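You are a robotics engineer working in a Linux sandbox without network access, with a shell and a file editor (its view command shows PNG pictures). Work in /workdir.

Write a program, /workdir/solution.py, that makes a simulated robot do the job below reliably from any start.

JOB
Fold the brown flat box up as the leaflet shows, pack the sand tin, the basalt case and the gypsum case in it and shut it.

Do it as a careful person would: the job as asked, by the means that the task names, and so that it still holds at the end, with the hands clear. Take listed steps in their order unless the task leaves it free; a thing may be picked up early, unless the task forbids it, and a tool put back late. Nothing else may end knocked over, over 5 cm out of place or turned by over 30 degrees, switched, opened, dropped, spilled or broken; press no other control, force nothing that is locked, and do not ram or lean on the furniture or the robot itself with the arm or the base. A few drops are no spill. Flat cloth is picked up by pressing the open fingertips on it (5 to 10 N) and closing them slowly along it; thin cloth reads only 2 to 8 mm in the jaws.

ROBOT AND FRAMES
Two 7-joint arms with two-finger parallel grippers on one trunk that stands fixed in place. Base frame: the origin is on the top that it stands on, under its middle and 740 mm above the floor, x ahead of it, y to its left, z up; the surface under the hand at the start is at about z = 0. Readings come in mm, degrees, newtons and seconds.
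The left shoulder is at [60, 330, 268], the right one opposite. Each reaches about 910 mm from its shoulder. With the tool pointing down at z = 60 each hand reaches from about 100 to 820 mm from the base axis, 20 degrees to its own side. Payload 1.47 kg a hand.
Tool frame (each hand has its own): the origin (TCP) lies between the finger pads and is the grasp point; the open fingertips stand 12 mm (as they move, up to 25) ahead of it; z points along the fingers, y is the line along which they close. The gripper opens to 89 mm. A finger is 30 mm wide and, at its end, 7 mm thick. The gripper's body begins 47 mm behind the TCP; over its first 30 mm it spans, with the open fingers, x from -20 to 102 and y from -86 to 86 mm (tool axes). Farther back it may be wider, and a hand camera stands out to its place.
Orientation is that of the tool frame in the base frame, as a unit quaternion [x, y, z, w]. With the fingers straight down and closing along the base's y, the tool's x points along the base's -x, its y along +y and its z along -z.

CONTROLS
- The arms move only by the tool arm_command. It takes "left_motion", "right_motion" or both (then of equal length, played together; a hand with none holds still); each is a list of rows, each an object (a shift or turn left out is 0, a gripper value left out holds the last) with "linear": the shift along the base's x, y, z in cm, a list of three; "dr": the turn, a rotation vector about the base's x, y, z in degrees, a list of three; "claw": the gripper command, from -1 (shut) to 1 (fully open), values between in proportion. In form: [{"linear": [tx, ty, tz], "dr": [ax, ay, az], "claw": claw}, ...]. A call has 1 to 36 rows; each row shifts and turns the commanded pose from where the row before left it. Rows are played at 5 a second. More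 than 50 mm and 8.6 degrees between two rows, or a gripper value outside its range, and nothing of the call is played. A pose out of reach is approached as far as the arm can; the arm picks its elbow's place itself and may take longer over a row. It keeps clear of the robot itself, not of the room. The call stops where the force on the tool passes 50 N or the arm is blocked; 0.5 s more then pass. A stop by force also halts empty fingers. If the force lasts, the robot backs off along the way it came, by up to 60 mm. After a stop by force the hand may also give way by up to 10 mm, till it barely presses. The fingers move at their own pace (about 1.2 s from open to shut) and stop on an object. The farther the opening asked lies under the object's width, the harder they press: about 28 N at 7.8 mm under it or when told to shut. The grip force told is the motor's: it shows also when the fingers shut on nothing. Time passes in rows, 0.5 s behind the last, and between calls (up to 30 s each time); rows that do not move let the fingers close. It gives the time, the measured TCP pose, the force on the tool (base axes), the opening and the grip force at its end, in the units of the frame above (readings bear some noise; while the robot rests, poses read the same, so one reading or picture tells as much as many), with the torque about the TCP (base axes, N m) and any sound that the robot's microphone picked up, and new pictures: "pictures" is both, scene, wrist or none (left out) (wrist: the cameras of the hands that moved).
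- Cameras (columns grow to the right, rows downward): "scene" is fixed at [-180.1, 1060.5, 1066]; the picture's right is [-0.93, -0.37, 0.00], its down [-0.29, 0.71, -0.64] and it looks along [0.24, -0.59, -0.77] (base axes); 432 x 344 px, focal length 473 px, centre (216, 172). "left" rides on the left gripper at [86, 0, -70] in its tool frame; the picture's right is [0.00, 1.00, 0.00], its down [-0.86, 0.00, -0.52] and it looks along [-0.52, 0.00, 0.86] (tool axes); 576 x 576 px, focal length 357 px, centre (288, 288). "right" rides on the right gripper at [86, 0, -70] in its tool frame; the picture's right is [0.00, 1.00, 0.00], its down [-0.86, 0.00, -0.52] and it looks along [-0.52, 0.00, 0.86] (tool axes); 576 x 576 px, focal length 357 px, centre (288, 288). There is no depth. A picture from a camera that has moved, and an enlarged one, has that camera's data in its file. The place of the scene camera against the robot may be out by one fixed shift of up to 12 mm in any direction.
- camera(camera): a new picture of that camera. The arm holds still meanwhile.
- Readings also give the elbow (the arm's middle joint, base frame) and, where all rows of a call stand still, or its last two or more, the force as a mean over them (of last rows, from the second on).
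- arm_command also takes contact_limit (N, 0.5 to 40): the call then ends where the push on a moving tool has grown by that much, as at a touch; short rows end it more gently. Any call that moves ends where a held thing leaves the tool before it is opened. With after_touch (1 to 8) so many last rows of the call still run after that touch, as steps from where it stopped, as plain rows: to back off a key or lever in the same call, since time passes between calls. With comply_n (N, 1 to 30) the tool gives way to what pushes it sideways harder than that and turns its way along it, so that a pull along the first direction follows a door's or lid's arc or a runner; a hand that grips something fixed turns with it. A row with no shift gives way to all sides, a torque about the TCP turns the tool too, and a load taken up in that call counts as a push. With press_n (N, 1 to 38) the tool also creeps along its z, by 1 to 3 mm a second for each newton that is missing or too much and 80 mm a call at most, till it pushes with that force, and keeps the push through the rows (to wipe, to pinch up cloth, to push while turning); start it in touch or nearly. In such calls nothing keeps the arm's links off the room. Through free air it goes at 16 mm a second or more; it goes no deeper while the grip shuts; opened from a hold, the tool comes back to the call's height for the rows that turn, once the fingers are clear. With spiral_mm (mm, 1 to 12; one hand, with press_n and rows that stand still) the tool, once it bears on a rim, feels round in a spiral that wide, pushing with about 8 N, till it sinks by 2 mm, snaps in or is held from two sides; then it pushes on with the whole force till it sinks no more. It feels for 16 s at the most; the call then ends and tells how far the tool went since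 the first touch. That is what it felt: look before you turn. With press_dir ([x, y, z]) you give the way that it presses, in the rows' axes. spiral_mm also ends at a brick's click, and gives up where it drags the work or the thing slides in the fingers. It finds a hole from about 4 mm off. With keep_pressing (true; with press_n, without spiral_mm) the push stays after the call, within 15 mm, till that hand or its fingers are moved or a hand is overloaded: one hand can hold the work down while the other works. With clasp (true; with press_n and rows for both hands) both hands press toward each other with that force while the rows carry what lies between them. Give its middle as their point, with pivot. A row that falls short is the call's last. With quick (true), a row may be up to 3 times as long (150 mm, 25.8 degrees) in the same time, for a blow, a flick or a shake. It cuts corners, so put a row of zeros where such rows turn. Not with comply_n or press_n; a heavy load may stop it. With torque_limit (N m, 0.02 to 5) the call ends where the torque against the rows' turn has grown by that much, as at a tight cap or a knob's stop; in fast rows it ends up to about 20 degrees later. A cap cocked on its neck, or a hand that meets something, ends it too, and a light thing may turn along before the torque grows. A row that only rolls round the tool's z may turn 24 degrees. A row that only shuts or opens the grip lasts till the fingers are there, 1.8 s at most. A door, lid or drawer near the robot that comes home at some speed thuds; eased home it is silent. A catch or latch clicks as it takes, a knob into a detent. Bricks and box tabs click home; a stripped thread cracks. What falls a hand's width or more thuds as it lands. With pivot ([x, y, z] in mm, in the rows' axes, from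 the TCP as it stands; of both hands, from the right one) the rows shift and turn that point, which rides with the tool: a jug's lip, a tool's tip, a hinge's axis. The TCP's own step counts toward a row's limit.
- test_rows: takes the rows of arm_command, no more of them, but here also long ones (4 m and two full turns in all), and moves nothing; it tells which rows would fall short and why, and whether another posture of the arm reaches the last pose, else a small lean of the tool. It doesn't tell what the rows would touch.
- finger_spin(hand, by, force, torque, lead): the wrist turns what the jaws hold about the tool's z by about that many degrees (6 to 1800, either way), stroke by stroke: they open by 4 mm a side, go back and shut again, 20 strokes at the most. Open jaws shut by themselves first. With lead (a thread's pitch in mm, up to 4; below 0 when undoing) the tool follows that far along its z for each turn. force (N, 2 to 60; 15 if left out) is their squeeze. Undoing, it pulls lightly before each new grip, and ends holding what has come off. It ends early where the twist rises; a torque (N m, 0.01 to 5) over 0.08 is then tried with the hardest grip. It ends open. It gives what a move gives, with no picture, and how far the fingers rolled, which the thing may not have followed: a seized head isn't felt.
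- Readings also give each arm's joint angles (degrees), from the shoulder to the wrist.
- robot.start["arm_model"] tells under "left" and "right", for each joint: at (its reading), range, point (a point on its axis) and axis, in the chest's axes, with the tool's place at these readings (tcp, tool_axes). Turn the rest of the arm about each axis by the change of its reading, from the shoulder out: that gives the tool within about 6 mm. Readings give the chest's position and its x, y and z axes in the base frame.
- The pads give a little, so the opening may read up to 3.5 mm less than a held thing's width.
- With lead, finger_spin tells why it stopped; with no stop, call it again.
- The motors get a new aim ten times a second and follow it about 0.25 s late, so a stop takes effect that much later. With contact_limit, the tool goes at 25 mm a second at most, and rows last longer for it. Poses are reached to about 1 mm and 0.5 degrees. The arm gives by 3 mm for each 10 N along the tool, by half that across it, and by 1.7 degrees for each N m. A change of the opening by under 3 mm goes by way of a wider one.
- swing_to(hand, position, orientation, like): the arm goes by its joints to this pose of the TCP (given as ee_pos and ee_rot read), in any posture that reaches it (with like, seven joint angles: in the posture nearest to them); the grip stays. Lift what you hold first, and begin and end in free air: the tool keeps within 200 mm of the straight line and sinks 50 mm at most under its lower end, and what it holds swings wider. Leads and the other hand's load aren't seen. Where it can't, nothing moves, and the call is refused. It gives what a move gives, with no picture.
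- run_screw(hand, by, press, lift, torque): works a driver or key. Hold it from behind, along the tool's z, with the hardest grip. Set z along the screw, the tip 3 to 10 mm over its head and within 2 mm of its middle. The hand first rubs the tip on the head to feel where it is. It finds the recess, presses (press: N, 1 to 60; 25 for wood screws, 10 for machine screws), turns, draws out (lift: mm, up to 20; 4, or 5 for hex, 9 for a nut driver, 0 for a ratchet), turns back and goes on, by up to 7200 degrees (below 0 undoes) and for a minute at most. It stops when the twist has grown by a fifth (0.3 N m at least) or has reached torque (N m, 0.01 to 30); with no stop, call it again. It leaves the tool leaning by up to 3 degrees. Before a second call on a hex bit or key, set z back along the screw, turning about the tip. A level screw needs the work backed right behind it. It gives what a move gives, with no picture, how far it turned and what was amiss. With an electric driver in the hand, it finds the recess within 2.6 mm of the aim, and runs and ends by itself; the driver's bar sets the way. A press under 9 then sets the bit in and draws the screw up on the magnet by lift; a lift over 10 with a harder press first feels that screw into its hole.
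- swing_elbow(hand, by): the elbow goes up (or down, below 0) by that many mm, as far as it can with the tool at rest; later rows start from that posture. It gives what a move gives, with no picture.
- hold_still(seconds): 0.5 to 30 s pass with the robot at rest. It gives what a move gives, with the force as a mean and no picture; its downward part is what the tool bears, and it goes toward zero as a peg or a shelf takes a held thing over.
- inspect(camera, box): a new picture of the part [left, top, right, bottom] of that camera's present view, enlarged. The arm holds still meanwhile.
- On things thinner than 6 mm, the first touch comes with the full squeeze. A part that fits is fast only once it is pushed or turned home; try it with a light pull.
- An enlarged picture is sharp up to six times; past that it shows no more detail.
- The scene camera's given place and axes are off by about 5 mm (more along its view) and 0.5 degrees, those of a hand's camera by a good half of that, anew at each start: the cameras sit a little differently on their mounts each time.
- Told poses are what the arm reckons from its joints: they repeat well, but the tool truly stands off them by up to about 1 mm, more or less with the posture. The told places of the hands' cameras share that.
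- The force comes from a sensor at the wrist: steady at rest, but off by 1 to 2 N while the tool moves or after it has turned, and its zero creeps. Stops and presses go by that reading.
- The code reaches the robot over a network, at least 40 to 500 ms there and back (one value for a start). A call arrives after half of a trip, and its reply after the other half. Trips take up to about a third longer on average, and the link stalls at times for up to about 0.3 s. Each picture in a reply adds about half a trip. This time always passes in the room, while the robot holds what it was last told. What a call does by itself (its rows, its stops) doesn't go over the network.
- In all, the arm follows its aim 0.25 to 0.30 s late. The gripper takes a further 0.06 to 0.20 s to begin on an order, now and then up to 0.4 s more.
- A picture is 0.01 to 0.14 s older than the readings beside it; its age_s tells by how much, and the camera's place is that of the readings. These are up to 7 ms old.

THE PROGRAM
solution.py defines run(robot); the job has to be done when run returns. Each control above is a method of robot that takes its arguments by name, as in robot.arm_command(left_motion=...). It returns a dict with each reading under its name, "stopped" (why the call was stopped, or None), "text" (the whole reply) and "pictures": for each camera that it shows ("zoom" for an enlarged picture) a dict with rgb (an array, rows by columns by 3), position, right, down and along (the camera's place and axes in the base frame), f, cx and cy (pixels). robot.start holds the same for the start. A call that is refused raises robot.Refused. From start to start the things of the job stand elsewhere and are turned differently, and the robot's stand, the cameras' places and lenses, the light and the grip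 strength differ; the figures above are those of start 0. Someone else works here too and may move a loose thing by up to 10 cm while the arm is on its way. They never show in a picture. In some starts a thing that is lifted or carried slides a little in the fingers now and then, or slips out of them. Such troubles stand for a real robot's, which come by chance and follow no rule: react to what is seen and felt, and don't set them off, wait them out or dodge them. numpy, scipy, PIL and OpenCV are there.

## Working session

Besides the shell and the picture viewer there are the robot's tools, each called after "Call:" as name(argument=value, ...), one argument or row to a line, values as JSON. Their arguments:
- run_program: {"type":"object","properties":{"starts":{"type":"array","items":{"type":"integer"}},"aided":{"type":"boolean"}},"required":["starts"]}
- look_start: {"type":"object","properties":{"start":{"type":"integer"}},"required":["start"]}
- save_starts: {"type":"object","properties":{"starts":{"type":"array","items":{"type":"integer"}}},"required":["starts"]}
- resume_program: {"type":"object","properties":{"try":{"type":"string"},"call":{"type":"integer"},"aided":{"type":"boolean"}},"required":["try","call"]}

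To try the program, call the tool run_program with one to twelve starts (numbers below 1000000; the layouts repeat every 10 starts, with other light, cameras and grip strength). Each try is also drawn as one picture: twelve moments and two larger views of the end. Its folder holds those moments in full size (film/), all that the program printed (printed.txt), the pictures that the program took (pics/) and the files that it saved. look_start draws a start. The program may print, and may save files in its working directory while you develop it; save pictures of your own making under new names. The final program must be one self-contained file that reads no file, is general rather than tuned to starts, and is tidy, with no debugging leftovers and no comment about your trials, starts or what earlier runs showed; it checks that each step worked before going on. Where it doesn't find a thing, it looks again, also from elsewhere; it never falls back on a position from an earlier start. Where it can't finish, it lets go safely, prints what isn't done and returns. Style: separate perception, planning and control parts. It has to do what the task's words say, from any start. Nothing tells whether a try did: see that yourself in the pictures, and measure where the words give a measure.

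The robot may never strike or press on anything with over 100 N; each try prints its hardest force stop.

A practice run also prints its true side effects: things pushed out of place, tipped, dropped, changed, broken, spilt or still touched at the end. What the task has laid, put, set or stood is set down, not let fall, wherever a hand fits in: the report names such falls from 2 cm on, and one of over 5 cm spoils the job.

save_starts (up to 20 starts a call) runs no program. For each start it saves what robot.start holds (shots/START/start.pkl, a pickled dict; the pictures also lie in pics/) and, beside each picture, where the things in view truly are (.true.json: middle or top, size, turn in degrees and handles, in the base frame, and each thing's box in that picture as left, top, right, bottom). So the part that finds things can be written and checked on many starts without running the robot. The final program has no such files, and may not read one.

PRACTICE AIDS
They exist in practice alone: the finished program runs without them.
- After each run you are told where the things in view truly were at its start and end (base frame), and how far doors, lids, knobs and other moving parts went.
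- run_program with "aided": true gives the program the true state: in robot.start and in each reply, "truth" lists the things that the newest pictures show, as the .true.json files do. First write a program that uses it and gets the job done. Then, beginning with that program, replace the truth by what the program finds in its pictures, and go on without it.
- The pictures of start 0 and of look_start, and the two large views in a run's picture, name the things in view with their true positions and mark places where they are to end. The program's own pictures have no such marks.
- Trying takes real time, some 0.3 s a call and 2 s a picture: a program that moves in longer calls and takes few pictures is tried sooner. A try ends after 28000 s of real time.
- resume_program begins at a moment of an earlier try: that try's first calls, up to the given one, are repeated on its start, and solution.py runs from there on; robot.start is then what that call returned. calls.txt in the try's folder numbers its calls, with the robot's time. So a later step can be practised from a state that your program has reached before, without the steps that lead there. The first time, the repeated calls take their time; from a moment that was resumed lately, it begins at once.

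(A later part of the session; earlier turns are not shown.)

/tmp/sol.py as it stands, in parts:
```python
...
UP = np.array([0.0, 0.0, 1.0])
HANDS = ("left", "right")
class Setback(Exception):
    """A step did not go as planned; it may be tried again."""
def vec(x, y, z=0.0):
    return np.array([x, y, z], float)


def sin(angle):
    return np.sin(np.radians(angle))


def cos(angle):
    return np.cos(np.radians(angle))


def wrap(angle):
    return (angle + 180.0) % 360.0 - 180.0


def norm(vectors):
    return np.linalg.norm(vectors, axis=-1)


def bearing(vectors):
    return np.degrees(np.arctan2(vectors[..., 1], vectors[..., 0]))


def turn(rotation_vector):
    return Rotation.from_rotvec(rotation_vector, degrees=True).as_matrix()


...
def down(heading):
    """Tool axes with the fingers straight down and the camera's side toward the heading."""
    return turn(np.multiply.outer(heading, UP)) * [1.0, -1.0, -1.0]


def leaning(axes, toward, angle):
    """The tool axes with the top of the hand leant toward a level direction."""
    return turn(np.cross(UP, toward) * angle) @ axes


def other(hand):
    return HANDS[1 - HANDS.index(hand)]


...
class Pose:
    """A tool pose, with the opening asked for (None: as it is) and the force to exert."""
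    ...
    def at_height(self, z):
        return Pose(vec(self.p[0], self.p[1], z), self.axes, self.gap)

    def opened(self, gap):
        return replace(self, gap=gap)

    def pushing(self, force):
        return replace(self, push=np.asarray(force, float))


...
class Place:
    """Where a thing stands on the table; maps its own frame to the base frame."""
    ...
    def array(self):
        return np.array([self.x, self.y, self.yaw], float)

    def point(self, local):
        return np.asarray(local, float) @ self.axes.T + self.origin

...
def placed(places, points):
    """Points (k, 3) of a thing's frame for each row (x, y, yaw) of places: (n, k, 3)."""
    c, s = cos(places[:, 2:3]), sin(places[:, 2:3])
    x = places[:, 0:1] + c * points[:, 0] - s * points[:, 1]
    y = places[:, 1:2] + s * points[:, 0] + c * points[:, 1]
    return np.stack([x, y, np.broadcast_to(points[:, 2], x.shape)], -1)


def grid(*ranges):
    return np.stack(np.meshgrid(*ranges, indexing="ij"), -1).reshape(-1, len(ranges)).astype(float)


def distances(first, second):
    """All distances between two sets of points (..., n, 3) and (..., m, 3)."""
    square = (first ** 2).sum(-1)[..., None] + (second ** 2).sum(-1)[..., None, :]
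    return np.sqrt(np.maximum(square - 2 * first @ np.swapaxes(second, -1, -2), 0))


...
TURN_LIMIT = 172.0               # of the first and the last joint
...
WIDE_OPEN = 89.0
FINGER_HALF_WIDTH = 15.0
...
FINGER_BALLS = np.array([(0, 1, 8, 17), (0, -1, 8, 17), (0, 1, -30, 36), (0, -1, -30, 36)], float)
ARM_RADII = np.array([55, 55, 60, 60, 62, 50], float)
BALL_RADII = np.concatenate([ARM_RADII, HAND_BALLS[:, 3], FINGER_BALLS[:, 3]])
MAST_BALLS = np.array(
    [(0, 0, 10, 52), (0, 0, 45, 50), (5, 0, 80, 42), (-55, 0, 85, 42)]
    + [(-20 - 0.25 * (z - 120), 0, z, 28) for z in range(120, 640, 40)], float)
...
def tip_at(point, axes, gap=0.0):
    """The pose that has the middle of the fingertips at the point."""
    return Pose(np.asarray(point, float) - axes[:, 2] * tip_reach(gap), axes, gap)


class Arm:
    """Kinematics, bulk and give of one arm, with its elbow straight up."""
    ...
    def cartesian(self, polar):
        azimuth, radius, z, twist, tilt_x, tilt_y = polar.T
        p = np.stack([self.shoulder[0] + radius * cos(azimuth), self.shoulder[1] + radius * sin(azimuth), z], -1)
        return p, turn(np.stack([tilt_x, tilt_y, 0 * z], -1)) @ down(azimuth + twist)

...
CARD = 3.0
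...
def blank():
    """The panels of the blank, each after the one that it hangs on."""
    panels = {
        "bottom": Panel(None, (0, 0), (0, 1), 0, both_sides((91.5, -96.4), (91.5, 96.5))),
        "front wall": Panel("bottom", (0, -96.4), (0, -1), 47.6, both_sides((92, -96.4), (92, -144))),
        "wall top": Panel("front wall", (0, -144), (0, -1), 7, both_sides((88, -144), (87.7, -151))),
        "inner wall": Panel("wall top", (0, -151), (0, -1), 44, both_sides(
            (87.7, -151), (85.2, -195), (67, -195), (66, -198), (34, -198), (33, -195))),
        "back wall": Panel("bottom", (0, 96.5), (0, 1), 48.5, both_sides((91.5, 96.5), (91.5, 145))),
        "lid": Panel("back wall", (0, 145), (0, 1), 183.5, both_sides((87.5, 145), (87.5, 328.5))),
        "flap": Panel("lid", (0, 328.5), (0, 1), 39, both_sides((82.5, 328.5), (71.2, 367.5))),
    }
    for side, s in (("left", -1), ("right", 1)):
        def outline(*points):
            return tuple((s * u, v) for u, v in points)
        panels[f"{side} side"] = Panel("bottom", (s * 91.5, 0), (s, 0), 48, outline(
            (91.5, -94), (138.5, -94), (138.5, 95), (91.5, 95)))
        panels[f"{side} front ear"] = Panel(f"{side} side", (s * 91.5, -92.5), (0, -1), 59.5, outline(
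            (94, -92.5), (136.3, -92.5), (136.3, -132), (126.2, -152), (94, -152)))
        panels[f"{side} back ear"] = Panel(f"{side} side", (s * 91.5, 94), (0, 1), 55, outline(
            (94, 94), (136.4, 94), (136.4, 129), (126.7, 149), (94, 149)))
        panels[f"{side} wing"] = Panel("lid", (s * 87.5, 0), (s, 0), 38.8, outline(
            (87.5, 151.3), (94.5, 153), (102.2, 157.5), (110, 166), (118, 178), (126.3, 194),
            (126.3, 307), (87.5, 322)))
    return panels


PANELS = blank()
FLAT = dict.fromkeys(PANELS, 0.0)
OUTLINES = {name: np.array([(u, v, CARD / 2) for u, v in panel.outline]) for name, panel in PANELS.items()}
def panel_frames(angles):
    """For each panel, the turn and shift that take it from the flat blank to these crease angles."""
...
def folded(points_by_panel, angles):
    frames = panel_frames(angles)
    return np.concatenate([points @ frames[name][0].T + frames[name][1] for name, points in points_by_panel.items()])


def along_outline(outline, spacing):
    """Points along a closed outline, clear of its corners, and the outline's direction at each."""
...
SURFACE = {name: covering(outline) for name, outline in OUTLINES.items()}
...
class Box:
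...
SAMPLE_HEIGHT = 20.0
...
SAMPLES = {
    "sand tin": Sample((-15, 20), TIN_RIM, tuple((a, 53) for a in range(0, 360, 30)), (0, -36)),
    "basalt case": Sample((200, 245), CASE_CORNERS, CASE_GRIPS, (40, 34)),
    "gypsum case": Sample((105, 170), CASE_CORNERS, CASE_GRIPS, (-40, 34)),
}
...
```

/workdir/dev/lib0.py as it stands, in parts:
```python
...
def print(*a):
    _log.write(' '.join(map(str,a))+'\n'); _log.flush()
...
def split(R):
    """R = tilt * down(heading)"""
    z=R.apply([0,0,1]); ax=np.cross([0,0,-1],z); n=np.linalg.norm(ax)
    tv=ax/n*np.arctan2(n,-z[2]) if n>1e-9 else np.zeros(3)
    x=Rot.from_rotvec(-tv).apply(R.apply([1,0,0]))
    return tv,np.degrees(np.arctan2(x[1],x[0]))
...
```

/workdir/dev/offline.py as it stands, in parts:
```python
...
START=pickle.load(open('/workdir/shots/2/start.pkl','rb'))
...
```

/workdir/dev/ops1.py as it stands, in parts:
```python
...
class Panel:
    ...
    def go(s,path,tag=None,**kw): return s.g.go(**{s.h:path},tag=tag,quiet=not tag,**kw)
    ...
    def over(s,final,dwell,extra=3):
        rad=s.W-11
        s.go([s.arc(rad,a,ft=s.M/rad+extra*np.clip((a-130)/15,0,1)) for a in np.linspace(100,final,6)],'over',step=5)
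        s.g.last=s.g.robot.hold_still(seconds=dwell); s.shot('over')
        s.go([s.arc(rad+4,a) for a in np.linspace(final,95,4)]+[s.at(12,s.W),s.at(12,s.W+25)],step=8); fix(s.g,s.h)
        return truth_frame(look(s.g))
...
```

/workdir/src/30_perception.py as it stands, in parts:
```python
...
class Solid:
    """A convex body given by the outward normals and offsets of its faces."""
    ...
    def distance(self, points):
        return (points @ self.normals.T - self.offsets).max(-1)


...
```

```bash
cd /workdir && cat > src/40_steps.py <<'E'
# ======================================================================
# Planning: the steps of the leaflet, and the ways two hands can stand for each
# ======================================================================
# Poses in this part are in the box frame.

HOVER = 105.0          # height of the TCP at which the fingertips are clear of the walls
CREASE_MOMENT = 250.0  # N mm with which a long crease resists
BACK_HINGE, FRONT_MIDDLE = 96.5, -93.0


@dataclass(frozen=True, eq=False)
class Peg:
    """The shut fingers as a peg that works at one crease; poses give its leading bottom edge."""
    hinge: np.ndarray
    out: np.ndarray
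    heading: float

    def shifted(self, outward=0.0, upward=0.0):
        return replace(self, hinge=self.hinge + outward * self.out + upward * UP)

    def at(self, radius, z, lean=4.0, force=(0.0, 0.0)):
        axes = leaning(down(self.heading), self.out, lean)
        trailing = FINGER_HALF_WIDTH * axes[:, 0] * np.sign(axes[:, 0] @ self.out)
        pose = tip_at(self.hinge + radius * self.out + z * UP + trailing, axes)
        return pose.pushing(force[0] * self.out + force[1] * UP)

    def on_panel(self, radius, angle, lean=4.0, overlap=0.0, inward=0.0, around=0.0):
        """Against the outside of the panel when it is folded by the angle, reaching past that spot by the overlap."""
        c, s = cos(angle), sin(angle)
        return self.at(radius * c + CARD / 2 * s - overlap * sin(lean),
                       radius * s + CARD / 2 * (1 - c) - overlap * cos(lean),
                       lean, (-inward * c - around * s, -inward * s + around * c))


def peg_for(name, along, flipped=False):
    """A peg at this panel's crease, so far along it; unless flipped, the camera is on the outside."""
    out = vec(*PANELS[name].out)
    return Peg(vec(*PANELS[name].hinge) + along * vec(abs(out[1]), abs(out[0])), out, bearing(out) + 180 * flipped)


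def ear_pose(name, heading, angle, z=20.0):
    """The peg against the outside of an ear that is folded by the angle."""
    ear = PANELS[name]
    side, end = np.sign(ear.hinge[0]), ear.out[1]
    along, outside = vec(-side * sin(angle), end * cos(angle)), vec(side * cos(angle), end * sin(angle))
    return tip_at(vec(*ear.hinge, z) + 33 * along + 17 * outside, down(heading))


def jaw_pose(heading, v, z, gap=0.0, force=(0.0, 0.0)):
    """At the middle of the front wall, with the tip of the inner finger's pad at v and z."""
    return tip_at(vec(0, v - gap / 2, z), down(heading), gap).pushing(vec(0, *force))


def flap_pose(u, heading, angle, height, gap):
    """Astride the standing flap, with the whole lid raised by the angle about the back wall's crease."""
    raised, upright = turn(vec(angle, 0)), turn(vec(-0.4 * angle, 0))
    flap = vec(0, PANELS["flap"].hinge[1] - BACK_HINGE) + upright @ vec(0, 0, height + 25)
    return Pose(vec(u, BACK_HINGE, CARD / 2) + raised @ flap, raised @ upright @ down(heading), gap)


def lid_peg(u, heading=90.0):
    """A peg at the lid's crease when the back wall stands."""
    return Peg(vec(u, BACK_HINGE, PANELS["back wall"].width), vec(0, 1), heading)


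def wing_pose(side, heading, back, lid, u=89.0, force=0.0, ahead=0.0):
    """The peg against the outside of a wing, at these angles of the back wall and the lid."""
    wall, total = PANELS["back wall"].width, back + lid
    v = BACK_HINGE + wall * cos(back) + 140 * cos(total) - 18 * sin(total) - ahead
    z = CARD / 2 + wall * sin(back) + 140 * sin(total) + 18 * cos(total)
    return Peg(vec(0, v), vec(side, 0), heading).at(u, z, force=(-force, 0))


@dataclass(frozen=True, eq=False)
class Stance:
    """One hand's part in a step: its telling poses, from the one where it hovers on."""
    poses: list
    cost: float = 0.0
    detail: object = None


@dataclass(frozen=True, eq=False)
class Step:
    name: str
    kind: str
    panel: str
    result: dict      # the crease angles that it leaves
    outcomes: list    # the angles that it may leave when it goes wrong
    pairs: list       # stances of the working and the helping hand, and a cost


def hover_then(*poses):
    return [poses[0].at_height(HOVER), *poses]


def holding_stances(spots):
    return [Stance(hover_then(tip_at(vec(u, v, CARD), down(heading))), detail=vec(u, v))
            for u, v in spots for heading in range(0, 360, 45)]


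def wall_grips(spots, headings):
    return [Stance(hover_then(Pose(vec(u, v, 43), down(heading), 32)), 0.02 * min(abs(u), abs(v)))
            for u, v in spots for heading in headings]


def raising_pairs(name, alongs, holding_spots, farthest):
    """One hand raises a flat panel, the other holds the blank down in line with it."""
    width, helpers, pairs = PANELS[name].width, holding_stances(holding_spots), []
    for along, flipped in itertools.product(alongs, (False, True)):
        peg = peg_for(name, along, flipped)
        worker = Stance(hover_then(peg.at(width + 7, 0, 1), peg.on_panel(width - 11, farthest)),
                        0.04 * abs(along - np.mean(alongs)), peg)
        for helper in helpers:
            aside = norm(np.cross(peg.out, helper.detail - peg.hinge))
            if aside <= 45:
                pairs.append((worker, helper, 0.002 * aside ** 2))
    return pairs


def sweep_of(name, angles):
    return [{name: float(angle)} for angle in angles]


def side_step(side, sign):
    name = f"{side} side"
    ears = {f"{side} front ear": -15.0, f"{side} back ear": -15.0}
    spots = grid([-sign * 35, -sign * 58], range(-60, 61, 30))
    return Step(f"raise the {name}", "raise_side", name, {name: 88.0, **ears},
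                sweep_of(name, range(0, 80, 4)) + [{name: float(angle), **ears} for angle in range(60, 112, 2)],
                raising_pairs(name, (-65, -35, 0, 35, 65), spots, 150))


def ear_step(side, end):
    name = f"{side} {end} ear"
    toward = PANELS[name].out[1]
    workers = [Stance(hover_then(*(ear_pose(name, heading, angle) for angle in (-42, 50, 170))), detail=heading)
               for heading in (0, 180)]
    helpers = holding_stances(grid([-50, 0, 50], [0, -60, -125] if toward > 0 else [0, 60, 130]))
    return Step(f"fold the {name} in", "fold_ear", name, {name: 89.0}, sweep_of(name, (-15, 0)),
                [(worker, helper, 0.04 * norm(helper.detail - vec(*PANELS[name].hinge)))
                 for worker in workers for helper in helpers])


def squaring_step(side, sign):
    name = f"{side} side"
    pegs = [peg_for(name, along, flipped) for along in (-60, 0, 60) for flipped in (False, True)]
    workers = [Stance(hover_then(peg.at(22, 38, 0), peg.at(-5, 38, 0)), detail=peg) for peg in pegs]
    helpers = holding_stances(grid([0, -sign * 50], [-55, 0, 55]))
    return Step(f"set the {name} upright", "square_side", name, {name: 89.0}, sweep_of(name, range(60, 100, 2)),
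                [(worker, helper, 0.04 * abs(helper.detail[1] - worker.detail.hinge[1]))
                 for worker in workers for helper in helpers])


def front_step():
    peg = peg_for("front wall", 0)
    workers = [Stance(hover_then(peg.at(106, 0, 1), peg.on_panel(97, 35, overlap=10), jaw_pose(-90, -66, 56),
                                 jaw_pose((heading - 90) / 2, -63, 56), jaw_pose(heading, -63, 40, 46),
                                 jaw_pose(heading, -70, 6, 30)), detail=heading) for heading in (0, -180)]
    helpers = holding_stances(grid([-30, 0, 30], [66]))
    kinks = ((0, 0), (5, 15), (15, 28), (35, 30), (56, 40), (85, 95))
    return Step("roll the front wall over and lock it", "roll_front", "front wall",
                {"front wall": 90.0, "wall top": 85.0, "inner wall": 95.0},
                [{"front wall": wall, "wall top": top, "inner wall": inner}
                 for wall in range(0, 81, 5) for top, inner in kinks],
                [(worker, helper, 0.05 * abs(helper.detail[0])) for worker in workers for helper in helpers])


def wing_step(side, sign):
    name = f"{side} wing"
    return Step(f"raise the {name}", "raise_wing", name, {name: 64.0}, sweep_of(name, range(0, 100, 4)),
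                raising_pairs(name, (215, 250, 285), grid([-sign * 35, -sign * 58], range(190, 300, 30)), 118))


def flap_step():
    return Step("raise the lid's flap", "raise_flap", "flap", {"flap": 89.0}, sweep_of("flap", range(0, 120, 4)),
                raising_pairs("flap", (-40, 0, 40), grid([-40, 0, 40], [170, 195]), 150))


def back_step():
    workers = []
    for u, heading in itertools.product((-30, 0, 30), (0, 180)):
        peg = peg_for("back wall", u)
        workers.append(Stance(hover_then(
            flap_pose(u, heading, 0, 14, 30), flap_pose(u, heading, 42, 14, 0), peg.at(242, 5, 3),
            peg.on_panel(230, 25, 15, 28), peg.on_panel(230, 55, 15, 35), peg.on_panel(230, 90, 0, 40),
            lid_peg(u).on_panel(150, 125, 0)), 0.03 * abs(u), (u, heading)))
    helpers = wall_grips([(u, FRONT_MIDDLE) for u in (-60, 0, 60)], (0, 180))
    return Step("raise the back wall and the lid", "raise_back", "back wall", {"back wall": 41.0, "lid": 16.0},
                [{"back wall": back, "lid": lid} for back, lid in grid(range(0, 70, 5), range(0, 31, 6))],
                [(worker, helper, 0) for worker in workers for helper in helpers])


def lid_outcomes():
    tucked = {"back wall": 90.0, "left wing": 87.0, "right wing": 87.0}
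    return ([{**tucked, "lid": float(lid)} for lid in range(30, 93, 2)]
            + [{"back wall": back, "lid": lid, "left wing": 64.0, "right wing": 64.0}
               for back, lid in grid(range(30, 91, 6), range(10, 71, 6))])


def tuck_step():
    def stances(side):
        return [Stance([wing_pose(side, heading, 41, 16, 120).moved(70 * UP), wing_pose(side, heading, 41, 16, 120)]
                       + [wing_pose(side, heading, *angles) for angles in ((41, 16), (90, 25), (90, 73))]
                       + [wing_pose(side, heading, 90, 73, 104).moved(z * UP) for z in (0, 50)],
                       3 * (side * cos(heading) < 0), heading) for heading in (0, 180)]
    return Step("lower the lid with its wings inside", "tuck_wings", "lid",
                {"back wall": 90.0, "lid": 67.0, "left wing": 87.0, "right wing": 87.0}, lid_outcomes(),
                [(worker, helper, 0) for worker in stances(1) for helper in stances(-1)])


def shut_step():
    pegs = [(lid_peg(u), radius) for u in (-45, 0, 45) for radius in (90, 115)]
    workers = [Stance([peg.on_panel(radius, 165, 0).moved(55 * UP), peg.on_panel(radius, 170, 0)],
                      0.04 * abs(peg.hinge[0]) + 0.05 * (115 - radius), (peg, radius)) for peg, radius in pegs]
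    guides = [Peg(vec(u, 0), vec(0, -1), -90) for u in (-50, 0, 50)]
    helpers = [Stance([guide.at(130, 100, 12), guide.at(85, 60, 12), guide.at(130, 62, 12)],
                      0.03 * abs(guide.hinge[0]), guide) for guide in guides]
    return Step("shut the lid with its flap inside", "press_shut", "lid", {"lid": 90.0}, lid_outcomes(),
                [(worker, helper, 0) for worker in workers for helper in helpers])


SIDES = (("left", -1), ("right", 1))
# The stages follow the leaflet; within a stage the order is free.
STAGES = (
    [side_step(*side) for side in SIDES],
    [ear_step(side, end) for side, _ in SIDES for end in ("front", "back")],
    [squaring_step(*side) for side in SIDES],
    [front_step()],
    [wing_step(*side) for side in SIDES] + [flap_step()],
    [back_step()],
    [tuck_step()],
    [shut_step()],
)


def front_locked(angles):
    return angles["front wall"] > 82 and angles["inner wall"] > 80


def wings_tucked(angles):
    return angles["back wall"] > 80 and angles["lid"] > 50 and min(angles["left wing"], angles["right wing"]) > 78


def is_done(step, angles):
    angle = angles[step.panel]
    if step.kind == "raise_side":
        ears = max(angles[name] for name, panel in PANELS.items() if panel.parent == step.panel)
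        return angle > (60 if ears > 45 else 84)
    return {"fold_ear": angle > 80, "square_side": angle > 86 or front_locked(angles),
            "roll_front": front_locked(angles), "raise_wing": angle > 52, "raise_flap": angle > 78,
            "raise_back": angle + angles["lid"] > 42, "tuck_wings": wings_tucked(angles),
            "press_shut": wings_tucked(angles) and angle > 87}[step.kind]


def steps_left(angles):
    return tuple(step for stage in STAGES for step in stage if not is_done(step, angles))


E
cat > src/45_planner.py <<'E'
# ======================================================================
# Planning: room to move, where to put things, and the ways there
# ======================================================================

AMPLE, LEAST = 25.0, 2.0   # clearances: enough, and the least that is accepted
MOVING_COST = 15.0         # of shifting the box once, on the scale of crowding()
RIMS = {name: np.concatenate([outline, along_outline(outline, 30)[0]]) for name, outline in OUTLINES.items()}


def crowding(clearance):
    return np.where(clearance < LEAST, np.inf, 0.1 * np.maximum(AMPLE - clearance, 0) ** 2)


def apart(first, second):
    """The clearance between two arms, given by their balls."""
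    return (distances(first, second) - BALL_RADII - BALL_RADII[:, None]).min((-1, -2))


def polyline(knots, steps_for):
    """The knots with points put in between; steps_for tells how many steps a leg needs."""
    legs = [np.linspace(a, b, int(np.ceil(steps_for(a, b))) + 1)[1:] for a, b in zip(knots, knots[1:])]
    return np.concatenate([np.asarray(knots[:1], float)] + legs)


class Room:
    """The robot, the table and the leaflet."""

    def __init__(self, start):
        self.arms = {hand: Arm(hand, start) for hand in HANDS}
        self.table = self.leaflet = None
        self.feet = np.array([MAST_BALLS[0]] + [arm.column[0] for arm in self.arms.values()])

    def arm_clearance(self, hand, p, axes, gap):
        """For poses (n): the arm's balls, and how clear it is of its joints' ends and of what stands fixed."""
        balls, spare = self.arms[hand].balls(p, axes, gap)

        def clearance(fixed):
            return (distances(balls, fixed[:, :3]) - fixed[:, 3]).min(-1) - BALL_RADII

        others = np.concatenate([MAST_BALLS, self.arms[other(hand)].column])
        spare = np.minimum(spare, clearance(others).min(1))
        spare = np.minimum(spare, clearance(self.arms[hand].column)[:, len(ARM_RADII):].min(1))
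        if self.leaflet:
            spare = np.minimum(spare, (self.leaflet.distance(balls) - BALL_RADII).min(1))
        return balls, spare

    def stance_clearance(self, hand, poses, places):
        """The same for poses (k) in the frame of a thing at each of some places (n), taken in one go."""
        count = len(places)
        p = placed(places, np.array([pose.p for pose in poses]))
        axes = turn(np.outer(places[:, 2], UP))[:, None] @ np.array([pose.axes for pose in poses])
        balls, spare = self.arm_clearance(hand, p.reshape(-1, 3), axes.reshape(-1, 3, 3),
                                          np.tile([pose.gap for pose in poses], count))
        twist = wrap(bearing(axes[..., 0]) - bearing(p - self.arms[hand].shoulder))
        spare = np.where(np.ptp(twist, axis=1) > 180, -np.inf, spare.reshape(count, -1).min(1))
        return balls.reshape(count, len(poses), -1, 3).astype(np.float32), spare

    def panel_clearance(self, points, places):
        """Flat card slides under the robot's feet, raised card does not; none may touch the leaflet."""
        world = placed(places, points)
        spare = self.leaflet.distance(world).min(1) if self.leaflet else np.full(len(places), np.inf)
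        if points[:, 2].max() > 2 * CARD:
            spare = np.minimum(spare, (distances(world * [1, 1, 0], self.feet[:, :3] * [1, 1, 0])
                                       - self.feet[:, 3]).min((1, 2)) + 5)
        return spare


class Chart:
    """What the steps cost with the box at each of some places."""

    def __init__(self, room, places):
        self.room, self.places = room, places
        self.support = 30 - room.table.distance(placed(places, OUTLINES["bottom"])).max(1)
        self.panels, self.steps = {}, {}

    def box_clearance(self, angles):
        spare, frames = self.support, panel_frames(angles)
        for name, rim in RIMS.items():
            points = rim @ frames[name][0].T + frames[name][1]
            key = np.rint(points).tobytes()
            if key not in self.panels:
                self.panels[key] = self.room.panel_clearance(points, self.places)
            spare = np.minimum(spare, self.panels[key])
        return spare

    def hands(self, step, grudges=None):
        """For each place the least cost of the hands' stances, and the working hand and the stances for it."""
        cost, choice = np.full(len(self.places), np.inf), np.full(len(self.places), None)
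        for hand in HANDS:
            workers = {worker: self.room.stance_clearance(hand, worker.poses, self.places)
                       for worker in dict.fromkeys(pair[0] for pair in step.pairs)}
            reached = np.flatnonzero(np.max([spare for _, spare in workers.values()], 0) >= LEAST)
            for helper in dict.fromkeys(pair[1] for pair in step.pairs) if len(reached) else ():
                helper_balls, helper_spare = self.room.stance_clearance(other(hand), helper.poses, self.places[reached])
                for worker, _, extra in (pair for pair in step.pairs if pair[1] is helper):
                    balls, spare = workers[worker]
                    extra += worker.cost + helper.cost + (grudges or {}).get((hand, worker), 0)
                    spare = np.minimum(spare[reached], helper_spare)
                    hopeful = crowding(spare) + extra < cost[reached]
                    index, moments = reached[hopeful], np.arange(max(len(worker.poses), len(helper.poses)))
                    between = apart(balls[index].take(moments, 1, mode="clip"),
                                    helper_balls[hopeful].take(moments, 1, mode="clip")).min(1)
                    total = crowding(np.minimum(spare[hopeful], between)) + extra
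                    better = total < cost[index]
                    cost[index[better]], choice[index[better]] = total[better], Casting(hand, worker, helper)
        return cost, choice

    def cost(self, step, angles):
        if step not in self.steps:
            self.steps[step] = self.hands(step)[0]
        stages = [{**angles, **{name: angles[name] + share * (end - angles[name]) for name, end in step.result.items()}}
                  for share in (0.15, 0.5, 1)]
        return self.steps[step] + crowding(np.min([self.box_clearance(stage) for stage in stages], 0))


@dataclass(frozen=True)
class Casting:
    """Which hand works in a step, and how both stand."""
    hand: str
    worker: Stance
    helper: Stance


@dataclass(frozen=True)
class Leg:
    step: Step
    place: Place
    angles: dict   # before the step


def walls_to_grip(angles):
    grips = wall_grips([(u, FRONT_MIDDLE) for u in (-50, 0, 50)], (0, 180)) if front_locked(angles) else []
    for side, sign in SIDES:
        if 75 < angles[f"{side} side"] < 105:
            grips += wall_grips([(sign * 92, v) for v in (-50, 0, 50)], (90, -90))
    return grips


class Planner:
    """Chooses where the box stands for each step, and how it and the samples get to their places."""

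    def __init__(self, room, yaw):
        self.room = room
        self.spots = grid(range(120, 331, 12), range(-400, 401, 25))
        crosswise = 180.0 * round(yaw / 180)
        self.chart = Chart(room, np.concatenate([self.places_at(crosswise + slant) for slant in (-16, -8, 0, 8, 16)]))

    def places_at(self, yaw):
        places = np.column_stack([self.spots, np.full(len(self.spots), yaw)])
        walls = self.room.panel_clearance(RIMS["bottom"] + 10 * UP, places)
        return places[np.minimum(walls, Chart(self.room, places).support) > LEAST]

    def itinerary(self, box, steps):
        """The cheapest order of the steps, each with a place for the box."""
        flat = not walls_to_grip(box.angles)   # a flat blank can be dragged but not turned
        nearby = Chart(self.room, np.vstack([box.place.array] + [self.places_at(box.place.yaw)] * flat))
        places = np.concatenate([nearby.places, self.chart.places])
        known = {}

        def solve(left, angles):
            if not left:
                return np.zeros(len(places)), None, None
            if left not in known:
                stage = next(stage for stage in STAGES if left[0] in stage)
                options = [step for step in left if step in stage]
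                costs = np.array([np.concatenate([nearby.cost(step, angles), self.chart.cost(step, angles)])
                                  + solve(tuple(s for s in left if s is not step), {**angles, **step.result})[0]
                                  for step in options])
                value, goal = costs.min(0), np.arange(len(places))
                usable = np.flatnonzero(np.isfinite(value[:len(nearby.places) if flat and left == steps else None]))
                if len(usable) and not wings_tucked(angles):
                    moved = (MOVING_COST + value[usable] + 0.03 * distances(places[:, :2], places[usable, :2])
                             + 0.1 * abs(wrap(places[:, 2:] - places[usable, 2])))
                    goal = np.where(moved.min(1) < value, usable[moved.argmin(1)], goal)
                    value = np.minimum(value, moved.min(1))
                known[left] = value, goal, [options[k] for k in costs.argmin(0)]
            return known[left]

        if not np.isfinite(solve(steps, box.angles)[0][0]):
            raise Setback("there is no room for the hands")
        legs, at, angles, left = [], 0, box.angles, steps
        while left:
            _, goal, best = known[left]
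            at = goal[at]
            legs.append(Leg(best[at], Place(*places[at]), angles))
            angles, left = {**angles, **best[at].result}, tuple(s for s in left if s is not best[at])
        return legs

    def route(self, start, goal, angles):
        """Places (n, 3) along which the box slides from start to goal."""
        first, last = start.array, np.array([goal.x, goal.y, start.yaw + wrap(goal.yaw - start.yaw)])
        detours = [[(x, first[1], yaw), (x, last[1], yaw)]
                   for x in np.unique(self.spots[:, 0])[::2] for yaw in {first[2], last[2]}]

        def steps_for(a, b):
            return max(norm(np.subtract(a, b)[:2]) / 12, abs(a[2] - b[2]) / 2)

        def cost(route):
            spare = Chart(self.room, route).box_clearance(angles)
            return len(route) + 0.05 * (np.maximum(min(AMPLE, spare[0], spare[-1]) - spare, 0) ** 2).sum()

        return min((polyline([first, *vias, last], steps_for) for vias in [[]] + detours), key=cost)

    def escort(self, route, stances):
        """The hand and stance that can follow the box farthest along the route, and that part of the route."""
        options = []
        for hand, stance in itertools.product(HANDS, stances):
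            spare = self.room.stance_clearance(hand, stance.poses, route)[1]
            count = np.argmax(np.append(spare, -1) < 8)
            if count > 1:
                options.append((-count, stance.cost + float(crowding(spare[:count].min())), hand, stance))
        if not options:
            raise Setback("no hand can shift the box")
        count, _, hand, stance = min(options, key=lambda option: option[:2])
        return hand, stance, route[:-count]

    def claimed_ground(self, box, legs):
        """Points of the table that the box or the fingers at its rim will pass over."""
        places, at = [], box.place
        for leg in legs:
            route = self.route(at, leg.place, leg.angles)[2:] if leg.place != at else []
            places.append(placed(np.vstack([leg.place.array, *route]), folded(SURFACE, leg.angles)).reshape(-1, 3))
            at = leg.place
        return cKDTree(np.concatenate(places)[:, :2])

    def free_spots(self, claimed, neighbours):
        """Spots (n, 2) of the table where a sample is out of the way."""
        spots = grid(range(-400, 701, 25), range(-700, 701, 25), [10])
        free = (self.room.table.distance(spots) < -60) & (claimed.query(spots[:, :2])[0] > 120)
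        if self.room.leaflet:
            free &= self.room.leaflet.distance(spots) > 90
        for place in neighbours:
            free &= norm(spots - place.origin) > 115
        return spots[free, :2]

    def transfer(self, sample, place, level, goals, goal_level, clutter):
        """The best hand, grasp (in the sample's frame), width and goal (one row of goals) to move a sample."""
        options = []
        for hand, (heading, width), lean in itertools.product(HANDS, sample.grips, (0, 10, -10, 20, -20, 28, -28)):
            grasp = grasp_pose(heading, width, lean)
            balls, spare = self.room.stance_clearance(hand, grasp_stance(grasp, level), place.array[None])
            fingers = balls[0, 1, -len(FINGER_BALLS):]
            beside = (clutter.query(fingers)[0] - FINGER_BALLS[:, 3]).min() + 12
            cost = crowding(min(spare[0], beside)) + 0.5 * abs(lean) + 0.3 * width
            if np.isfinite(cost) and len(goals) and (lean == 0 or goal_level == 0):
                poses = grasp_stance(grasp, goal_level) + grasp_stance(grasp_pose(heading, width, 0), goal_level)
                costs = (cost + crowding(self.room.stance_clearance(hand, poses, goals)[1])
                         + 0.02 * norm(goals[:, :2] - place.array[:2]) + 0.01 * abs(wrap(goals[:, 2] - place.yaw)))
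                options.append((costs.min(), hand, grasp, width, Place(*goals[costs.argmin()])))
        best = min(options, key=lambda option: option[0], default=(np.inf,))
        return best[1:] if np.isfinite(best[0]) else None


def grasp_pose(heading, width, lean):
    axes = leaning(down(heading), down(heading)[:, 0], lean)
    lowest = 3.5 + FINGER_HALF_WIDTH * sin(abs(lean))
    tips = vec(0, 0, SAMPLE_HEIGHT / 2) + axes[:, 2] * (SAMPLE_HEIGHT / 2 - lowest) / cos(lean)
    return tip_at(tips, axes, width).opened(min(WIDE_OPEN, width + 22))


def grasp_stance(grasp, level):
    return [grasp.at_height(HOVER + 25), grasp.moved(level * UP)]


def viewpoints(room, box, height=380.0, swing=0.0):
    """A pose for each hand from which its camera looks along the box from one end."""
    lengthwise = folded(OUTLINES, box.angles)[:, 1]
    middle, options = (lengthwise.min() + lengthwise.max()) / 2, {}
    for hand, end in zip(HANDS, np.sign(cos(box.place.yaw)) * np.array([1, -1])):
        ahead, outward, turned = grid(range(0, 201, 25), range(-240, 121, 40), range(-60, 61, 15)).T
        p = box.place.point([vec(0, middle + end * (130 + shift), height) for shift in outward]) + np.outer(ahead, [1, 0, 0])
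        axes = down(box.place.yaw + end * (90 + swing) + turned)
        balls, spare = room.arm_clearance(hand, p, axes, WIDE_OPEN)
        cost = ahead + 0.5 * abs(outward) + abs(turned) + 20 * np.maximum(30 - spare, 0)
        best = np.argsort(cost)[:40]
        options[hand] = p[best], axes[best], balls[best], cost[best]
    left, right = options.values()
    cost = left[3][:, None] + right[3] + 20 * np.maximum(70 - apart(left[2][:, None], right[2]), 0)
    picks = np.unravel_index(cost.argmin(), cost.shape)
    return {hand: Pose(options[hand][0][k], options[hand][1][k], WIDE_OPEN) for hand, k in zip(HANDS, picks)}


def resting(arm, twist):
    """Polar pose in which an arm is out of the other's way."""
    return np.array([15 * np.sign(arm.shoulder[1]), 300, 400, np.clip(twist, -140, 140), 0, 0])


def candidate_ways(room, start, goal):
    """Knots (k, hand, polar pose) of ways from start to goal, the plainest first."""
    rng = np.random.default_rng(0)
    rest = np.array([resting(room.arms[hand], twist) for hand, twist in zip(HANDS, (start + goal)[:, 3] / 2)])
    moving = (abs(goal - start).max(1) > 1e-6)[:, None]
    for detour in ["none", "twist first", "twist last", "aside"] + ["random"] * 30:
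        for first, height in itertools.product((None, 0, 1), (0, 140, 200, 290, 400)):
            above = [np.where(moving, np.maximum(end, [-np.inf, 0, height, -np.inf, -np.inf, -np.inf]), end)
                     for end in (start, goal)]
            twist = np.arange(6) == 3
            via = {"none": (above[0] + above[1]) / 2, "twist first": np.where(twist, goal, above[0]),
                   "twist last": np.where(twist, start, above[1]), "aside": rest,
                   "random": (above[0] + above[1]) / 2 + rng.normal(size=(2, 6)) * [20, 90, 0, 50, 0, 0]}[detour]
            middle = [np.where(moving, via, start), above[1]]
            if first is not None:
                leads = (np.arange(2) == first)[:, None]
                middle = [np.where(leads, middle[0], above[0]), np.where(leads, middle[1], above[0]),
                          np.where(leads, above[1], middle[0]), above[1]] if detour != "aside" else \
                         [middle[0], np.where(leads, above[1], middle[0]), above[1]]
            yield np.array([start, above[0], *middle, goal])


def find_way(room, start, goal, gaps, clutter, laden=None):
    """Polar poses (row, hand, 6) that take both hands from start to goal, clear of everything."""
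    def steps_for(a, b):
        change, radius = b - a, np.maximum(a, b)[:, 1]
        shift = norm(np.stack([np.radians(change[:, 0]) * radius, change[:, 1], change[:, 2]], -1))
        return max(shift.max() / 46, np.hypot(change[:, 0] + change[:, 3], norm(change[:, 4:])).max() / 7.8)

    best = np.inf, None
    for count, knots in enumerate(candidate_ways(room, start, goal)):
        way = polyline(knots, lambda a, b: 2 * steps_for(a, b))
        bodies, spare = [], np.inf
        for k, hand in enumerate(HANDS):
            p, axes = room.arms[hand].cartesian(way[:, k])
            balls, own = room.arm_clearance(hand, p, axes, np.interp(np.arange(len(way)), [4, 16], gaps[hand]))
            own = np.minimum(own, (clutter.query(balls)[0] - BALL_RADII).min(1))
            if hand == laden:
                own = np.minimum(own, clutter.query(p[:, None] + grid([-30, 0, 30], [-30, 0, 30], [-26]))[0].min(1))
            bodies.append(balls)
            spare = np.minimum(spare, np.minimum(own, TURN_LIMIT + 15 - abs(way[:, k, 3])))
        spare = np.minimum(spare, apart(*bodies))
        from_start, to_goal = np.arange(len(way)), np.arange(len(way))[::-1]
        wanted = np.minimum(AMPLE, np.minimum(spare[0] + from_start, spare[-1] + to_goal))
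        lack = (np.maximum(wanted - spare, 0) ** 2).sum()
        if spare.min() >= min(spare[0], spare[-1], 8) - 4 and len(way) + 0.1 * lack < best[0]:
            best = len(way) + 0.1 * lack, knots, lack
        if count % 5 == 4 and best[1] is not None and best[2] < 6 * count:
            break
    if best[1] is None:
        raise Setback("the hands find no free way")
    return polyline(best[1], steps_for)


E
cat > dev/t2.py <<'E'
from offline import *
LAY={0:((269,303,173),(100,551,0),(302,534,-99),(-1,476,-138),(515,279,-91),(630,65,795,395)),
1:((97,167,4),(22,-116,0),(232,-152,60),(121,-150,87),(-222,188,93),(310,385,750,440)),
2:((127,-156,176),(253,82,0),(144,137,160),(148,239,36),(420,-145,-85),(630,60,395,795)),
3:((132,162,1),(191,-115,0),(180,-216,-114),(45,-111,-90),(-200,190,90),(328,365,750,440)),
4:((160,-158,-177),(330,105,0),(28,143,-15),(178,167,160),(456,-292,-92),(630,60,395,795)),
5:((163,-128,172),(197,151,0),(345,206,99),(327,106,52),(403,-230,-94),(630,60,395,795)),
6:((211,-211,-178),(123,71,0),(247,237,125),(256,53,83),(470,-92,-89),(630,60,395,795)),
7:((111,-160,-178),(62,203,0),(92,103,75),(172,257,-92),(438,-207,-78),(630,60,395,795)),
8:((246,-167,-179),(15,203,0),(39,102,2),(172,249,-56),(483,-230,-93),(630,60,395,795)),
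9:((171,-103,170),(74,223,0),(176,193,-54),(189,303,-170),(476,-150,-89),(630,60,495,695))}
def make_room(s):
    room=Room(START); L=LAY[s]; x,y,a=L[4]; f=vec(cos(a-90),sin(a-90)); c=vec(x,y); al=np.cross(UP,f); n=f*.86+UP*.51; foot=c@f+101
    room.leaflet=Solid(np.array([n,-f,al,-al,UP]),np.array([foot*.86,200-foot,c@al+222,-c@al+222,270]))
    room.table=Solid(np.array([[1,0,0],[-1,0,0],[0,1,0],[0,-1,0.]]),np.array(L[5],float)); return room
def short(st): return st.kind.split('_')[0][:4]+':'+''.join(w[0] for w in st.panel.split())
if __name__=='__main__':
  for s in map(int,sys.argv[1:]):
    t0=time.time(); room=make_room(s); box=Box(Place(*LAY[s][0]),FLAT); P=Planner(room,box.place.yaw)
    try: legs=P.itinerary(box,steps_left(FLAT))
    except Setback as e:
        print(s,e,[(short(k),int(np.isfinite(v).sum())) for k,v in P.chart.steps.items()]); continue
    t1=time.time(); at=box.place; out=''
    for l in legs:
        if l.place!=at: out+=f'\n   -> {l.place.array}'; at=l.place
        C=Chart(room,l.place.array[None]); c,ch=C.hands(l.step); out+=f' {short(l.step)}({ch[0].hand[0]},{c[0]:.0f},{C.cost(l.step,l.angles)[0]-c[0]:.0f})'
    cl=P.claimed_ground(box,legs); items=dict(zip(SAMPLES,(Place(*p) for p in LAY[s][1:4])))
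    for n in items:
        d=cl.query(items[n].array[:2])[0]; out+=f'\n     {n} d={d:.0f}'
        oth={k:p for k,p in items.items() if k!=n}
        sp=P.free_spots(cl,oth.values()); goals=np.concatenate([np.c_[sp,np.full(len(sp),a)] for a in range(0,360,45)])
        r=P.transfer(SAMPLES[n],items[n],0,goals,0,cKDTree(np.concatenate([p.point(SAMPLES[k].corners) for k,p in oth.items()])))
        if r: out+=f' spots={len(sp)} {r[0]} lean={np.degrees(np.arccos(-r[1].axes[2,2])):.0f} w={r[2]} {r[3].array}'; items[n]=r[3]
        else: out+=' NONE'
    print(s,len(P.chart.places),'%.0f+%.0f s'%(t1-t0,time.time()-t1),out)
E
cd dev && export OMP_NUM_THREADS=1 && (python3 t2.py 0 1 2 3 4 > /tmp/a.txt 2>&1 & python3 t2.py 5 6 7 8 9 > /tmp/b.txt 2>&1; wait); cat /tmp/a.txt /tmp/b.txt
```

```text
0 1800 99+5 s 
   -> [240.   0. 173.] rais:ls(r,1,0) rais:rs(l,3,0) fold:lfe(l,8,0) fold:lbe(r,7,0) fold:rfe(l,11,0) fold:rbe(r,7,0) squa:ls(r,0,0) squa:rs(l,0,0) roll:fw(l,0,0)
   -> [264. 125. 188.] rais:lw(l,0,0) rais:rw(r,1,0) rais:f(r,0,0) rais:bw(r,1,0) tuck:l(r,3,0) pres:l(r,3,0)
     sand tin d=121 spots=128 left lean=0 w=53 [100. 575.   0.]
     basalt case d=63 spots=105 left lean=0 w=48 [300. 600. 270.]
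     gypsum case d=156 spots=79 left lean=28 w=48 [  0. 650. 225.]
1 733 35+13 s 
   -> [216. -25.   4.] rais:ls(r,5,0) rais:rs(l,0,0) fold:lbe(l,9,0) fold:rfe(r,7,0) fold:rbe(l,7,0)
   -> [204.  50.   8.] fold:lfe(r,7,0) squa:ls(l,0,0) squa:rs(l,0,0) roll:fw(r,0,0)
   -> [ 204. -100.   -8.] rais:lw(r,7,0) rais:rw(r,0,0) rais:f(l,2,0) rais:bw(l,3,0)
   -> [216. -75.   0.] tuck:l(l,0,0) pres:l(l,7,0)
     sand tin d=31 spots=245 left lean=10 w=53 [-100.  550.   45.]
     basalt case d=0 spots=214 right lean=0 w=48 [-100. -150.    0.]
     gypsum case d=2 spots=177 right lean=10 w=48 [-225. -150.    0.]
2 833 30+13 s 
   -> [120. 150. 176.] rais:ls(l,2,0)
   -> [216. 125. 164.] rais:rs(l,9,25)
   -> [204. 175. 164.] fold:lfe(l,7,3) fold:rbe(r,8,3)
   -> [168. -25. 172.] fold:lbe(r,7,2) fold:rfe(l,8,2) squa:ls(r,5,2)
   -> [168. -75. 172.] squa:rs(l,3,4) roll:fw(l,5,0)
   -> [156. 125. 164.] rais:lw(r,0,0)
   -> [120. 150. 196.] rais:rw(l,4,3) rais:f(r,2,3)
   -> [180. 100. 188.] rais:bw(r,29,5)
   -> [180.  50. 172.] tuck:l(l,17,3) pres:l(r,31,3)
     sand tin d=2 spots=176 left lean=0 w=53 [475. 200.  45.]
     basalt case d=1 spots=159 left lean=10 w=48 [475. 325. 180.]
     gypsum case d=1 spots=154 right lean=20 w=70 [ 350. -475.   45.]
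3 973 56+25 s 
   -> [240. 100.   1.] rais:ls(l,0,0) rais:rs(r,1,0) fold:lfe(r,9,0) fold:rfe(r,7,0)
   -> [228.   0.   8.] fold:lbe(l,7,0) fold:rbe(l,7,0) squa:ls(r,0,0) squa:rs(l,0,0) roll:fw(r,0,0)
   -> [ 240. -125.    0.] rais:lw(l,1,0) rais:rw(r,0,0) rais:f(l,2,0) rais:bw(l,7,0) tuck:l(r,0,0) pres:l(l,8,0)
     sand tin d=2 spots=261 right lean=0 w=53 [ -75. -125.    0.]
     basalt case d=3 spots=236 left lean=0 w=48 [-100.  525.  225.]
     gypsum case d=69 spots=207 left lean=0 w=48 [  25. -200.  135.]
4 1386 82+16 s 
   -> [ 180.    0. -177.] rais:ls(l,0,0)
   -> [ 228.  -25. -196.] rais:rs(l,3,0) fold:lfe(l,7,0) fold:lbe(r,7,0) fold:rfe(l,7,0)
   -> [ 252.    0. -196.] fold:rbe(r,7,0) squa:ls(r,0,0) squa:rs(l,0,0) roll:fw(l,0,0)
   -> [ 192.  100. -196.] rais:lw(r,0,0)
   -> [ 228.  100. -177.] rais:rw(l,4,1) rais:f(r,2,1) rais:bw(r,4,0) tuck:l(r,3,0) pres:l(r,9,0)
     sand tin d=1 spots=143 left lean=0 w=53 [500. 100.   0.]
     basalt case d=18 spots=123 right lean=0 w=48 [275. 325.   0.]
     gypsum case d=2 spots=118 left lean=10 w=48 [400. 300. 180.]
5 933 46+16 s 
   -> [168. 100. 172.] rais:ls(r,0,0)
   -> [216.  25. 164.] rais:rs(l,4,10)
   -> [216. 175. 164.] fold:lfe(l,7,0) fold:rbe(r,8,0)
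   -> [180. -25. 164.] fold:lbe(r,7,0) fold:rfe(l,11,0) squa:ls(r,5,0)
   -> [192.   0. 164.] squa:rs(l,0,0) roll:fw(l,1,0)
   -> [144. 125. 164.] rais:lw(r,5,4)
   -> [180. 100. 180.] rais:rw(l,2,0)
   -> [240. 225. 172.] rais:f(r,2,5) rais:bw(r,40,0)
   -> [324. 225. 196.] tuck:l(r,0,0) pres:l(r,1,0)
     sand tin d=1 spots=138 left lean=0 w=53 [525. 300.   0.]
     basalt case d=2 spots=131 right lean=0 w=48 [ 350. -550.   90.]
     gypsum case d=4 spots=95 right lean=0 w=48 [ 225. -600.   45.]
6 1301 53+11 s 
   -> [ 120. -150. -178.] rais:ls(r,4,0)
   -> [ 216. -100. -188.] rais:rs(l,5,1) fold:rfe(l,14,1)
   -> [ 168.   25. -172.] fold:lfe(l,7,0) fold:lbe(r,7,0) fold:rbe(r,8,0) squa:ls(l,0,0)
   -> [ 216.   50. -196.] squa:rs(l,0,0) roll:fw(l,0,0) rais:lw(r,5,0)
   -> [ 240.  100. -178.] rais:rw(l,4,0) rais:f(r,2,0) rais:bw(r,2,0) tuck:l(r,3,0) pres:l(r,5,0)
     sand tin d=1 spots=118 left lean=0 w=53 [400. 325.   0.]
     basalt case d=5 spots=107 left lean=10 w=48 [475. 225. 225.]
     gypsum case d=2 spots=95 left lean=0 w=48 [550. 325.  90.]
7 1021 44+6 s 
   -> [ 132.  150. -178.] rais:ls(l,2,0)
   -> [ 216.  125. -196.] rais:rs(l,9,25)
   -> [ 168.  -25. -188.] fold:lbe(r,7,0) fold:rfe(l,8,0)
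   -> [ 204.  175. -196.] fold:lfe(l,7,0) fold:rbe(r,8,0) squa:rs(r,5,0)
   -> [ 156.  -50. -196.] squa:ls(r,0,1) roll:fw(l,0,1)
   -> [ 156.  125. -196.] rais:lw(r,0,0)
   -> [ 120.  150. -164.] rais:rw(l,4,3) rais:f(r,2,3)
   -> [ 156.   25. -164.] rais:bw(r,6,5)
   -> [ 324.  275. -164.] tuck:l(r,5,0) pres:l(r,1,0)
     sand tin d=1 spots=118 right lean=10 w=53 [ 325. -550.    0.]
     basalt case d=1 spots=90 right lean=0 w=48 [ 450. -550.   45.]
     gypsum case d=1 spots=60 left lean=28 w=48 [550. 275. 270.]
8 1542 78+4 s 
   -> [ 180.   50. -179.] rais:ls(r,0,0)
   -> [ 264.    0. -196.] rais:rs(l,1,0) fold:rfe(l,8,0) fold:rbe(r,7,0)
   -> [ 216.   50. -196.] fold:lfe(l,7,0) fold:lbe(r,7,0) squa:ls(r,0,0) squa:rs(l,0,0) roll:fw(l,0,0) rais:lw(r,2,0)
   -> [ 240.  100. -179.] rais:rw(l,4,0) rais:f(r,2,0) rais:bw(r,3,0) tuck:l(r,0,0) pres:l(r,5,0)
     sand tin d=35 spots=132 left lean=20 w=53 [400. 325.   0.]
     basalt case d=2 spots=122 right lean=10 w=70 [525. 150.  45.]
     gypsum case d=11 spots=109 left lean=20 w=48 [525. 275. 315.]
9 1576 83+6 s 
   -> [132. -75. 170.] rais:ls(r,2,0)
   -> [240.   0. 172.] rais:rs(l,3,0) fold:rfe(l,13,0) fold:rbe(r,7,0)
   -> [228. 125. 164.] fold:lfe(l,7,0) fold:lbe(r,7,0) squa:ls(r,3,0) squa:rs(l,0,0) roll:fw(l,0,0) rais:lw(r,5,0)
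   -> [252. 100. 180.] rais:rw(l,4,0) rais:f(r,2,0) rais:bw(r,3,0) tuck:l(r,4,0) pres:l(r,5,0)
     sand tin d=78 spots=168 left lean=28 w=53 [350. 425.   0.]
     basalt case d=1 spots=160 left lean=10 w=48 [500. 225. 315.]
     gypsum case d=2 spots=139 left lean=28 w=48 [475. 350. 180.]
```

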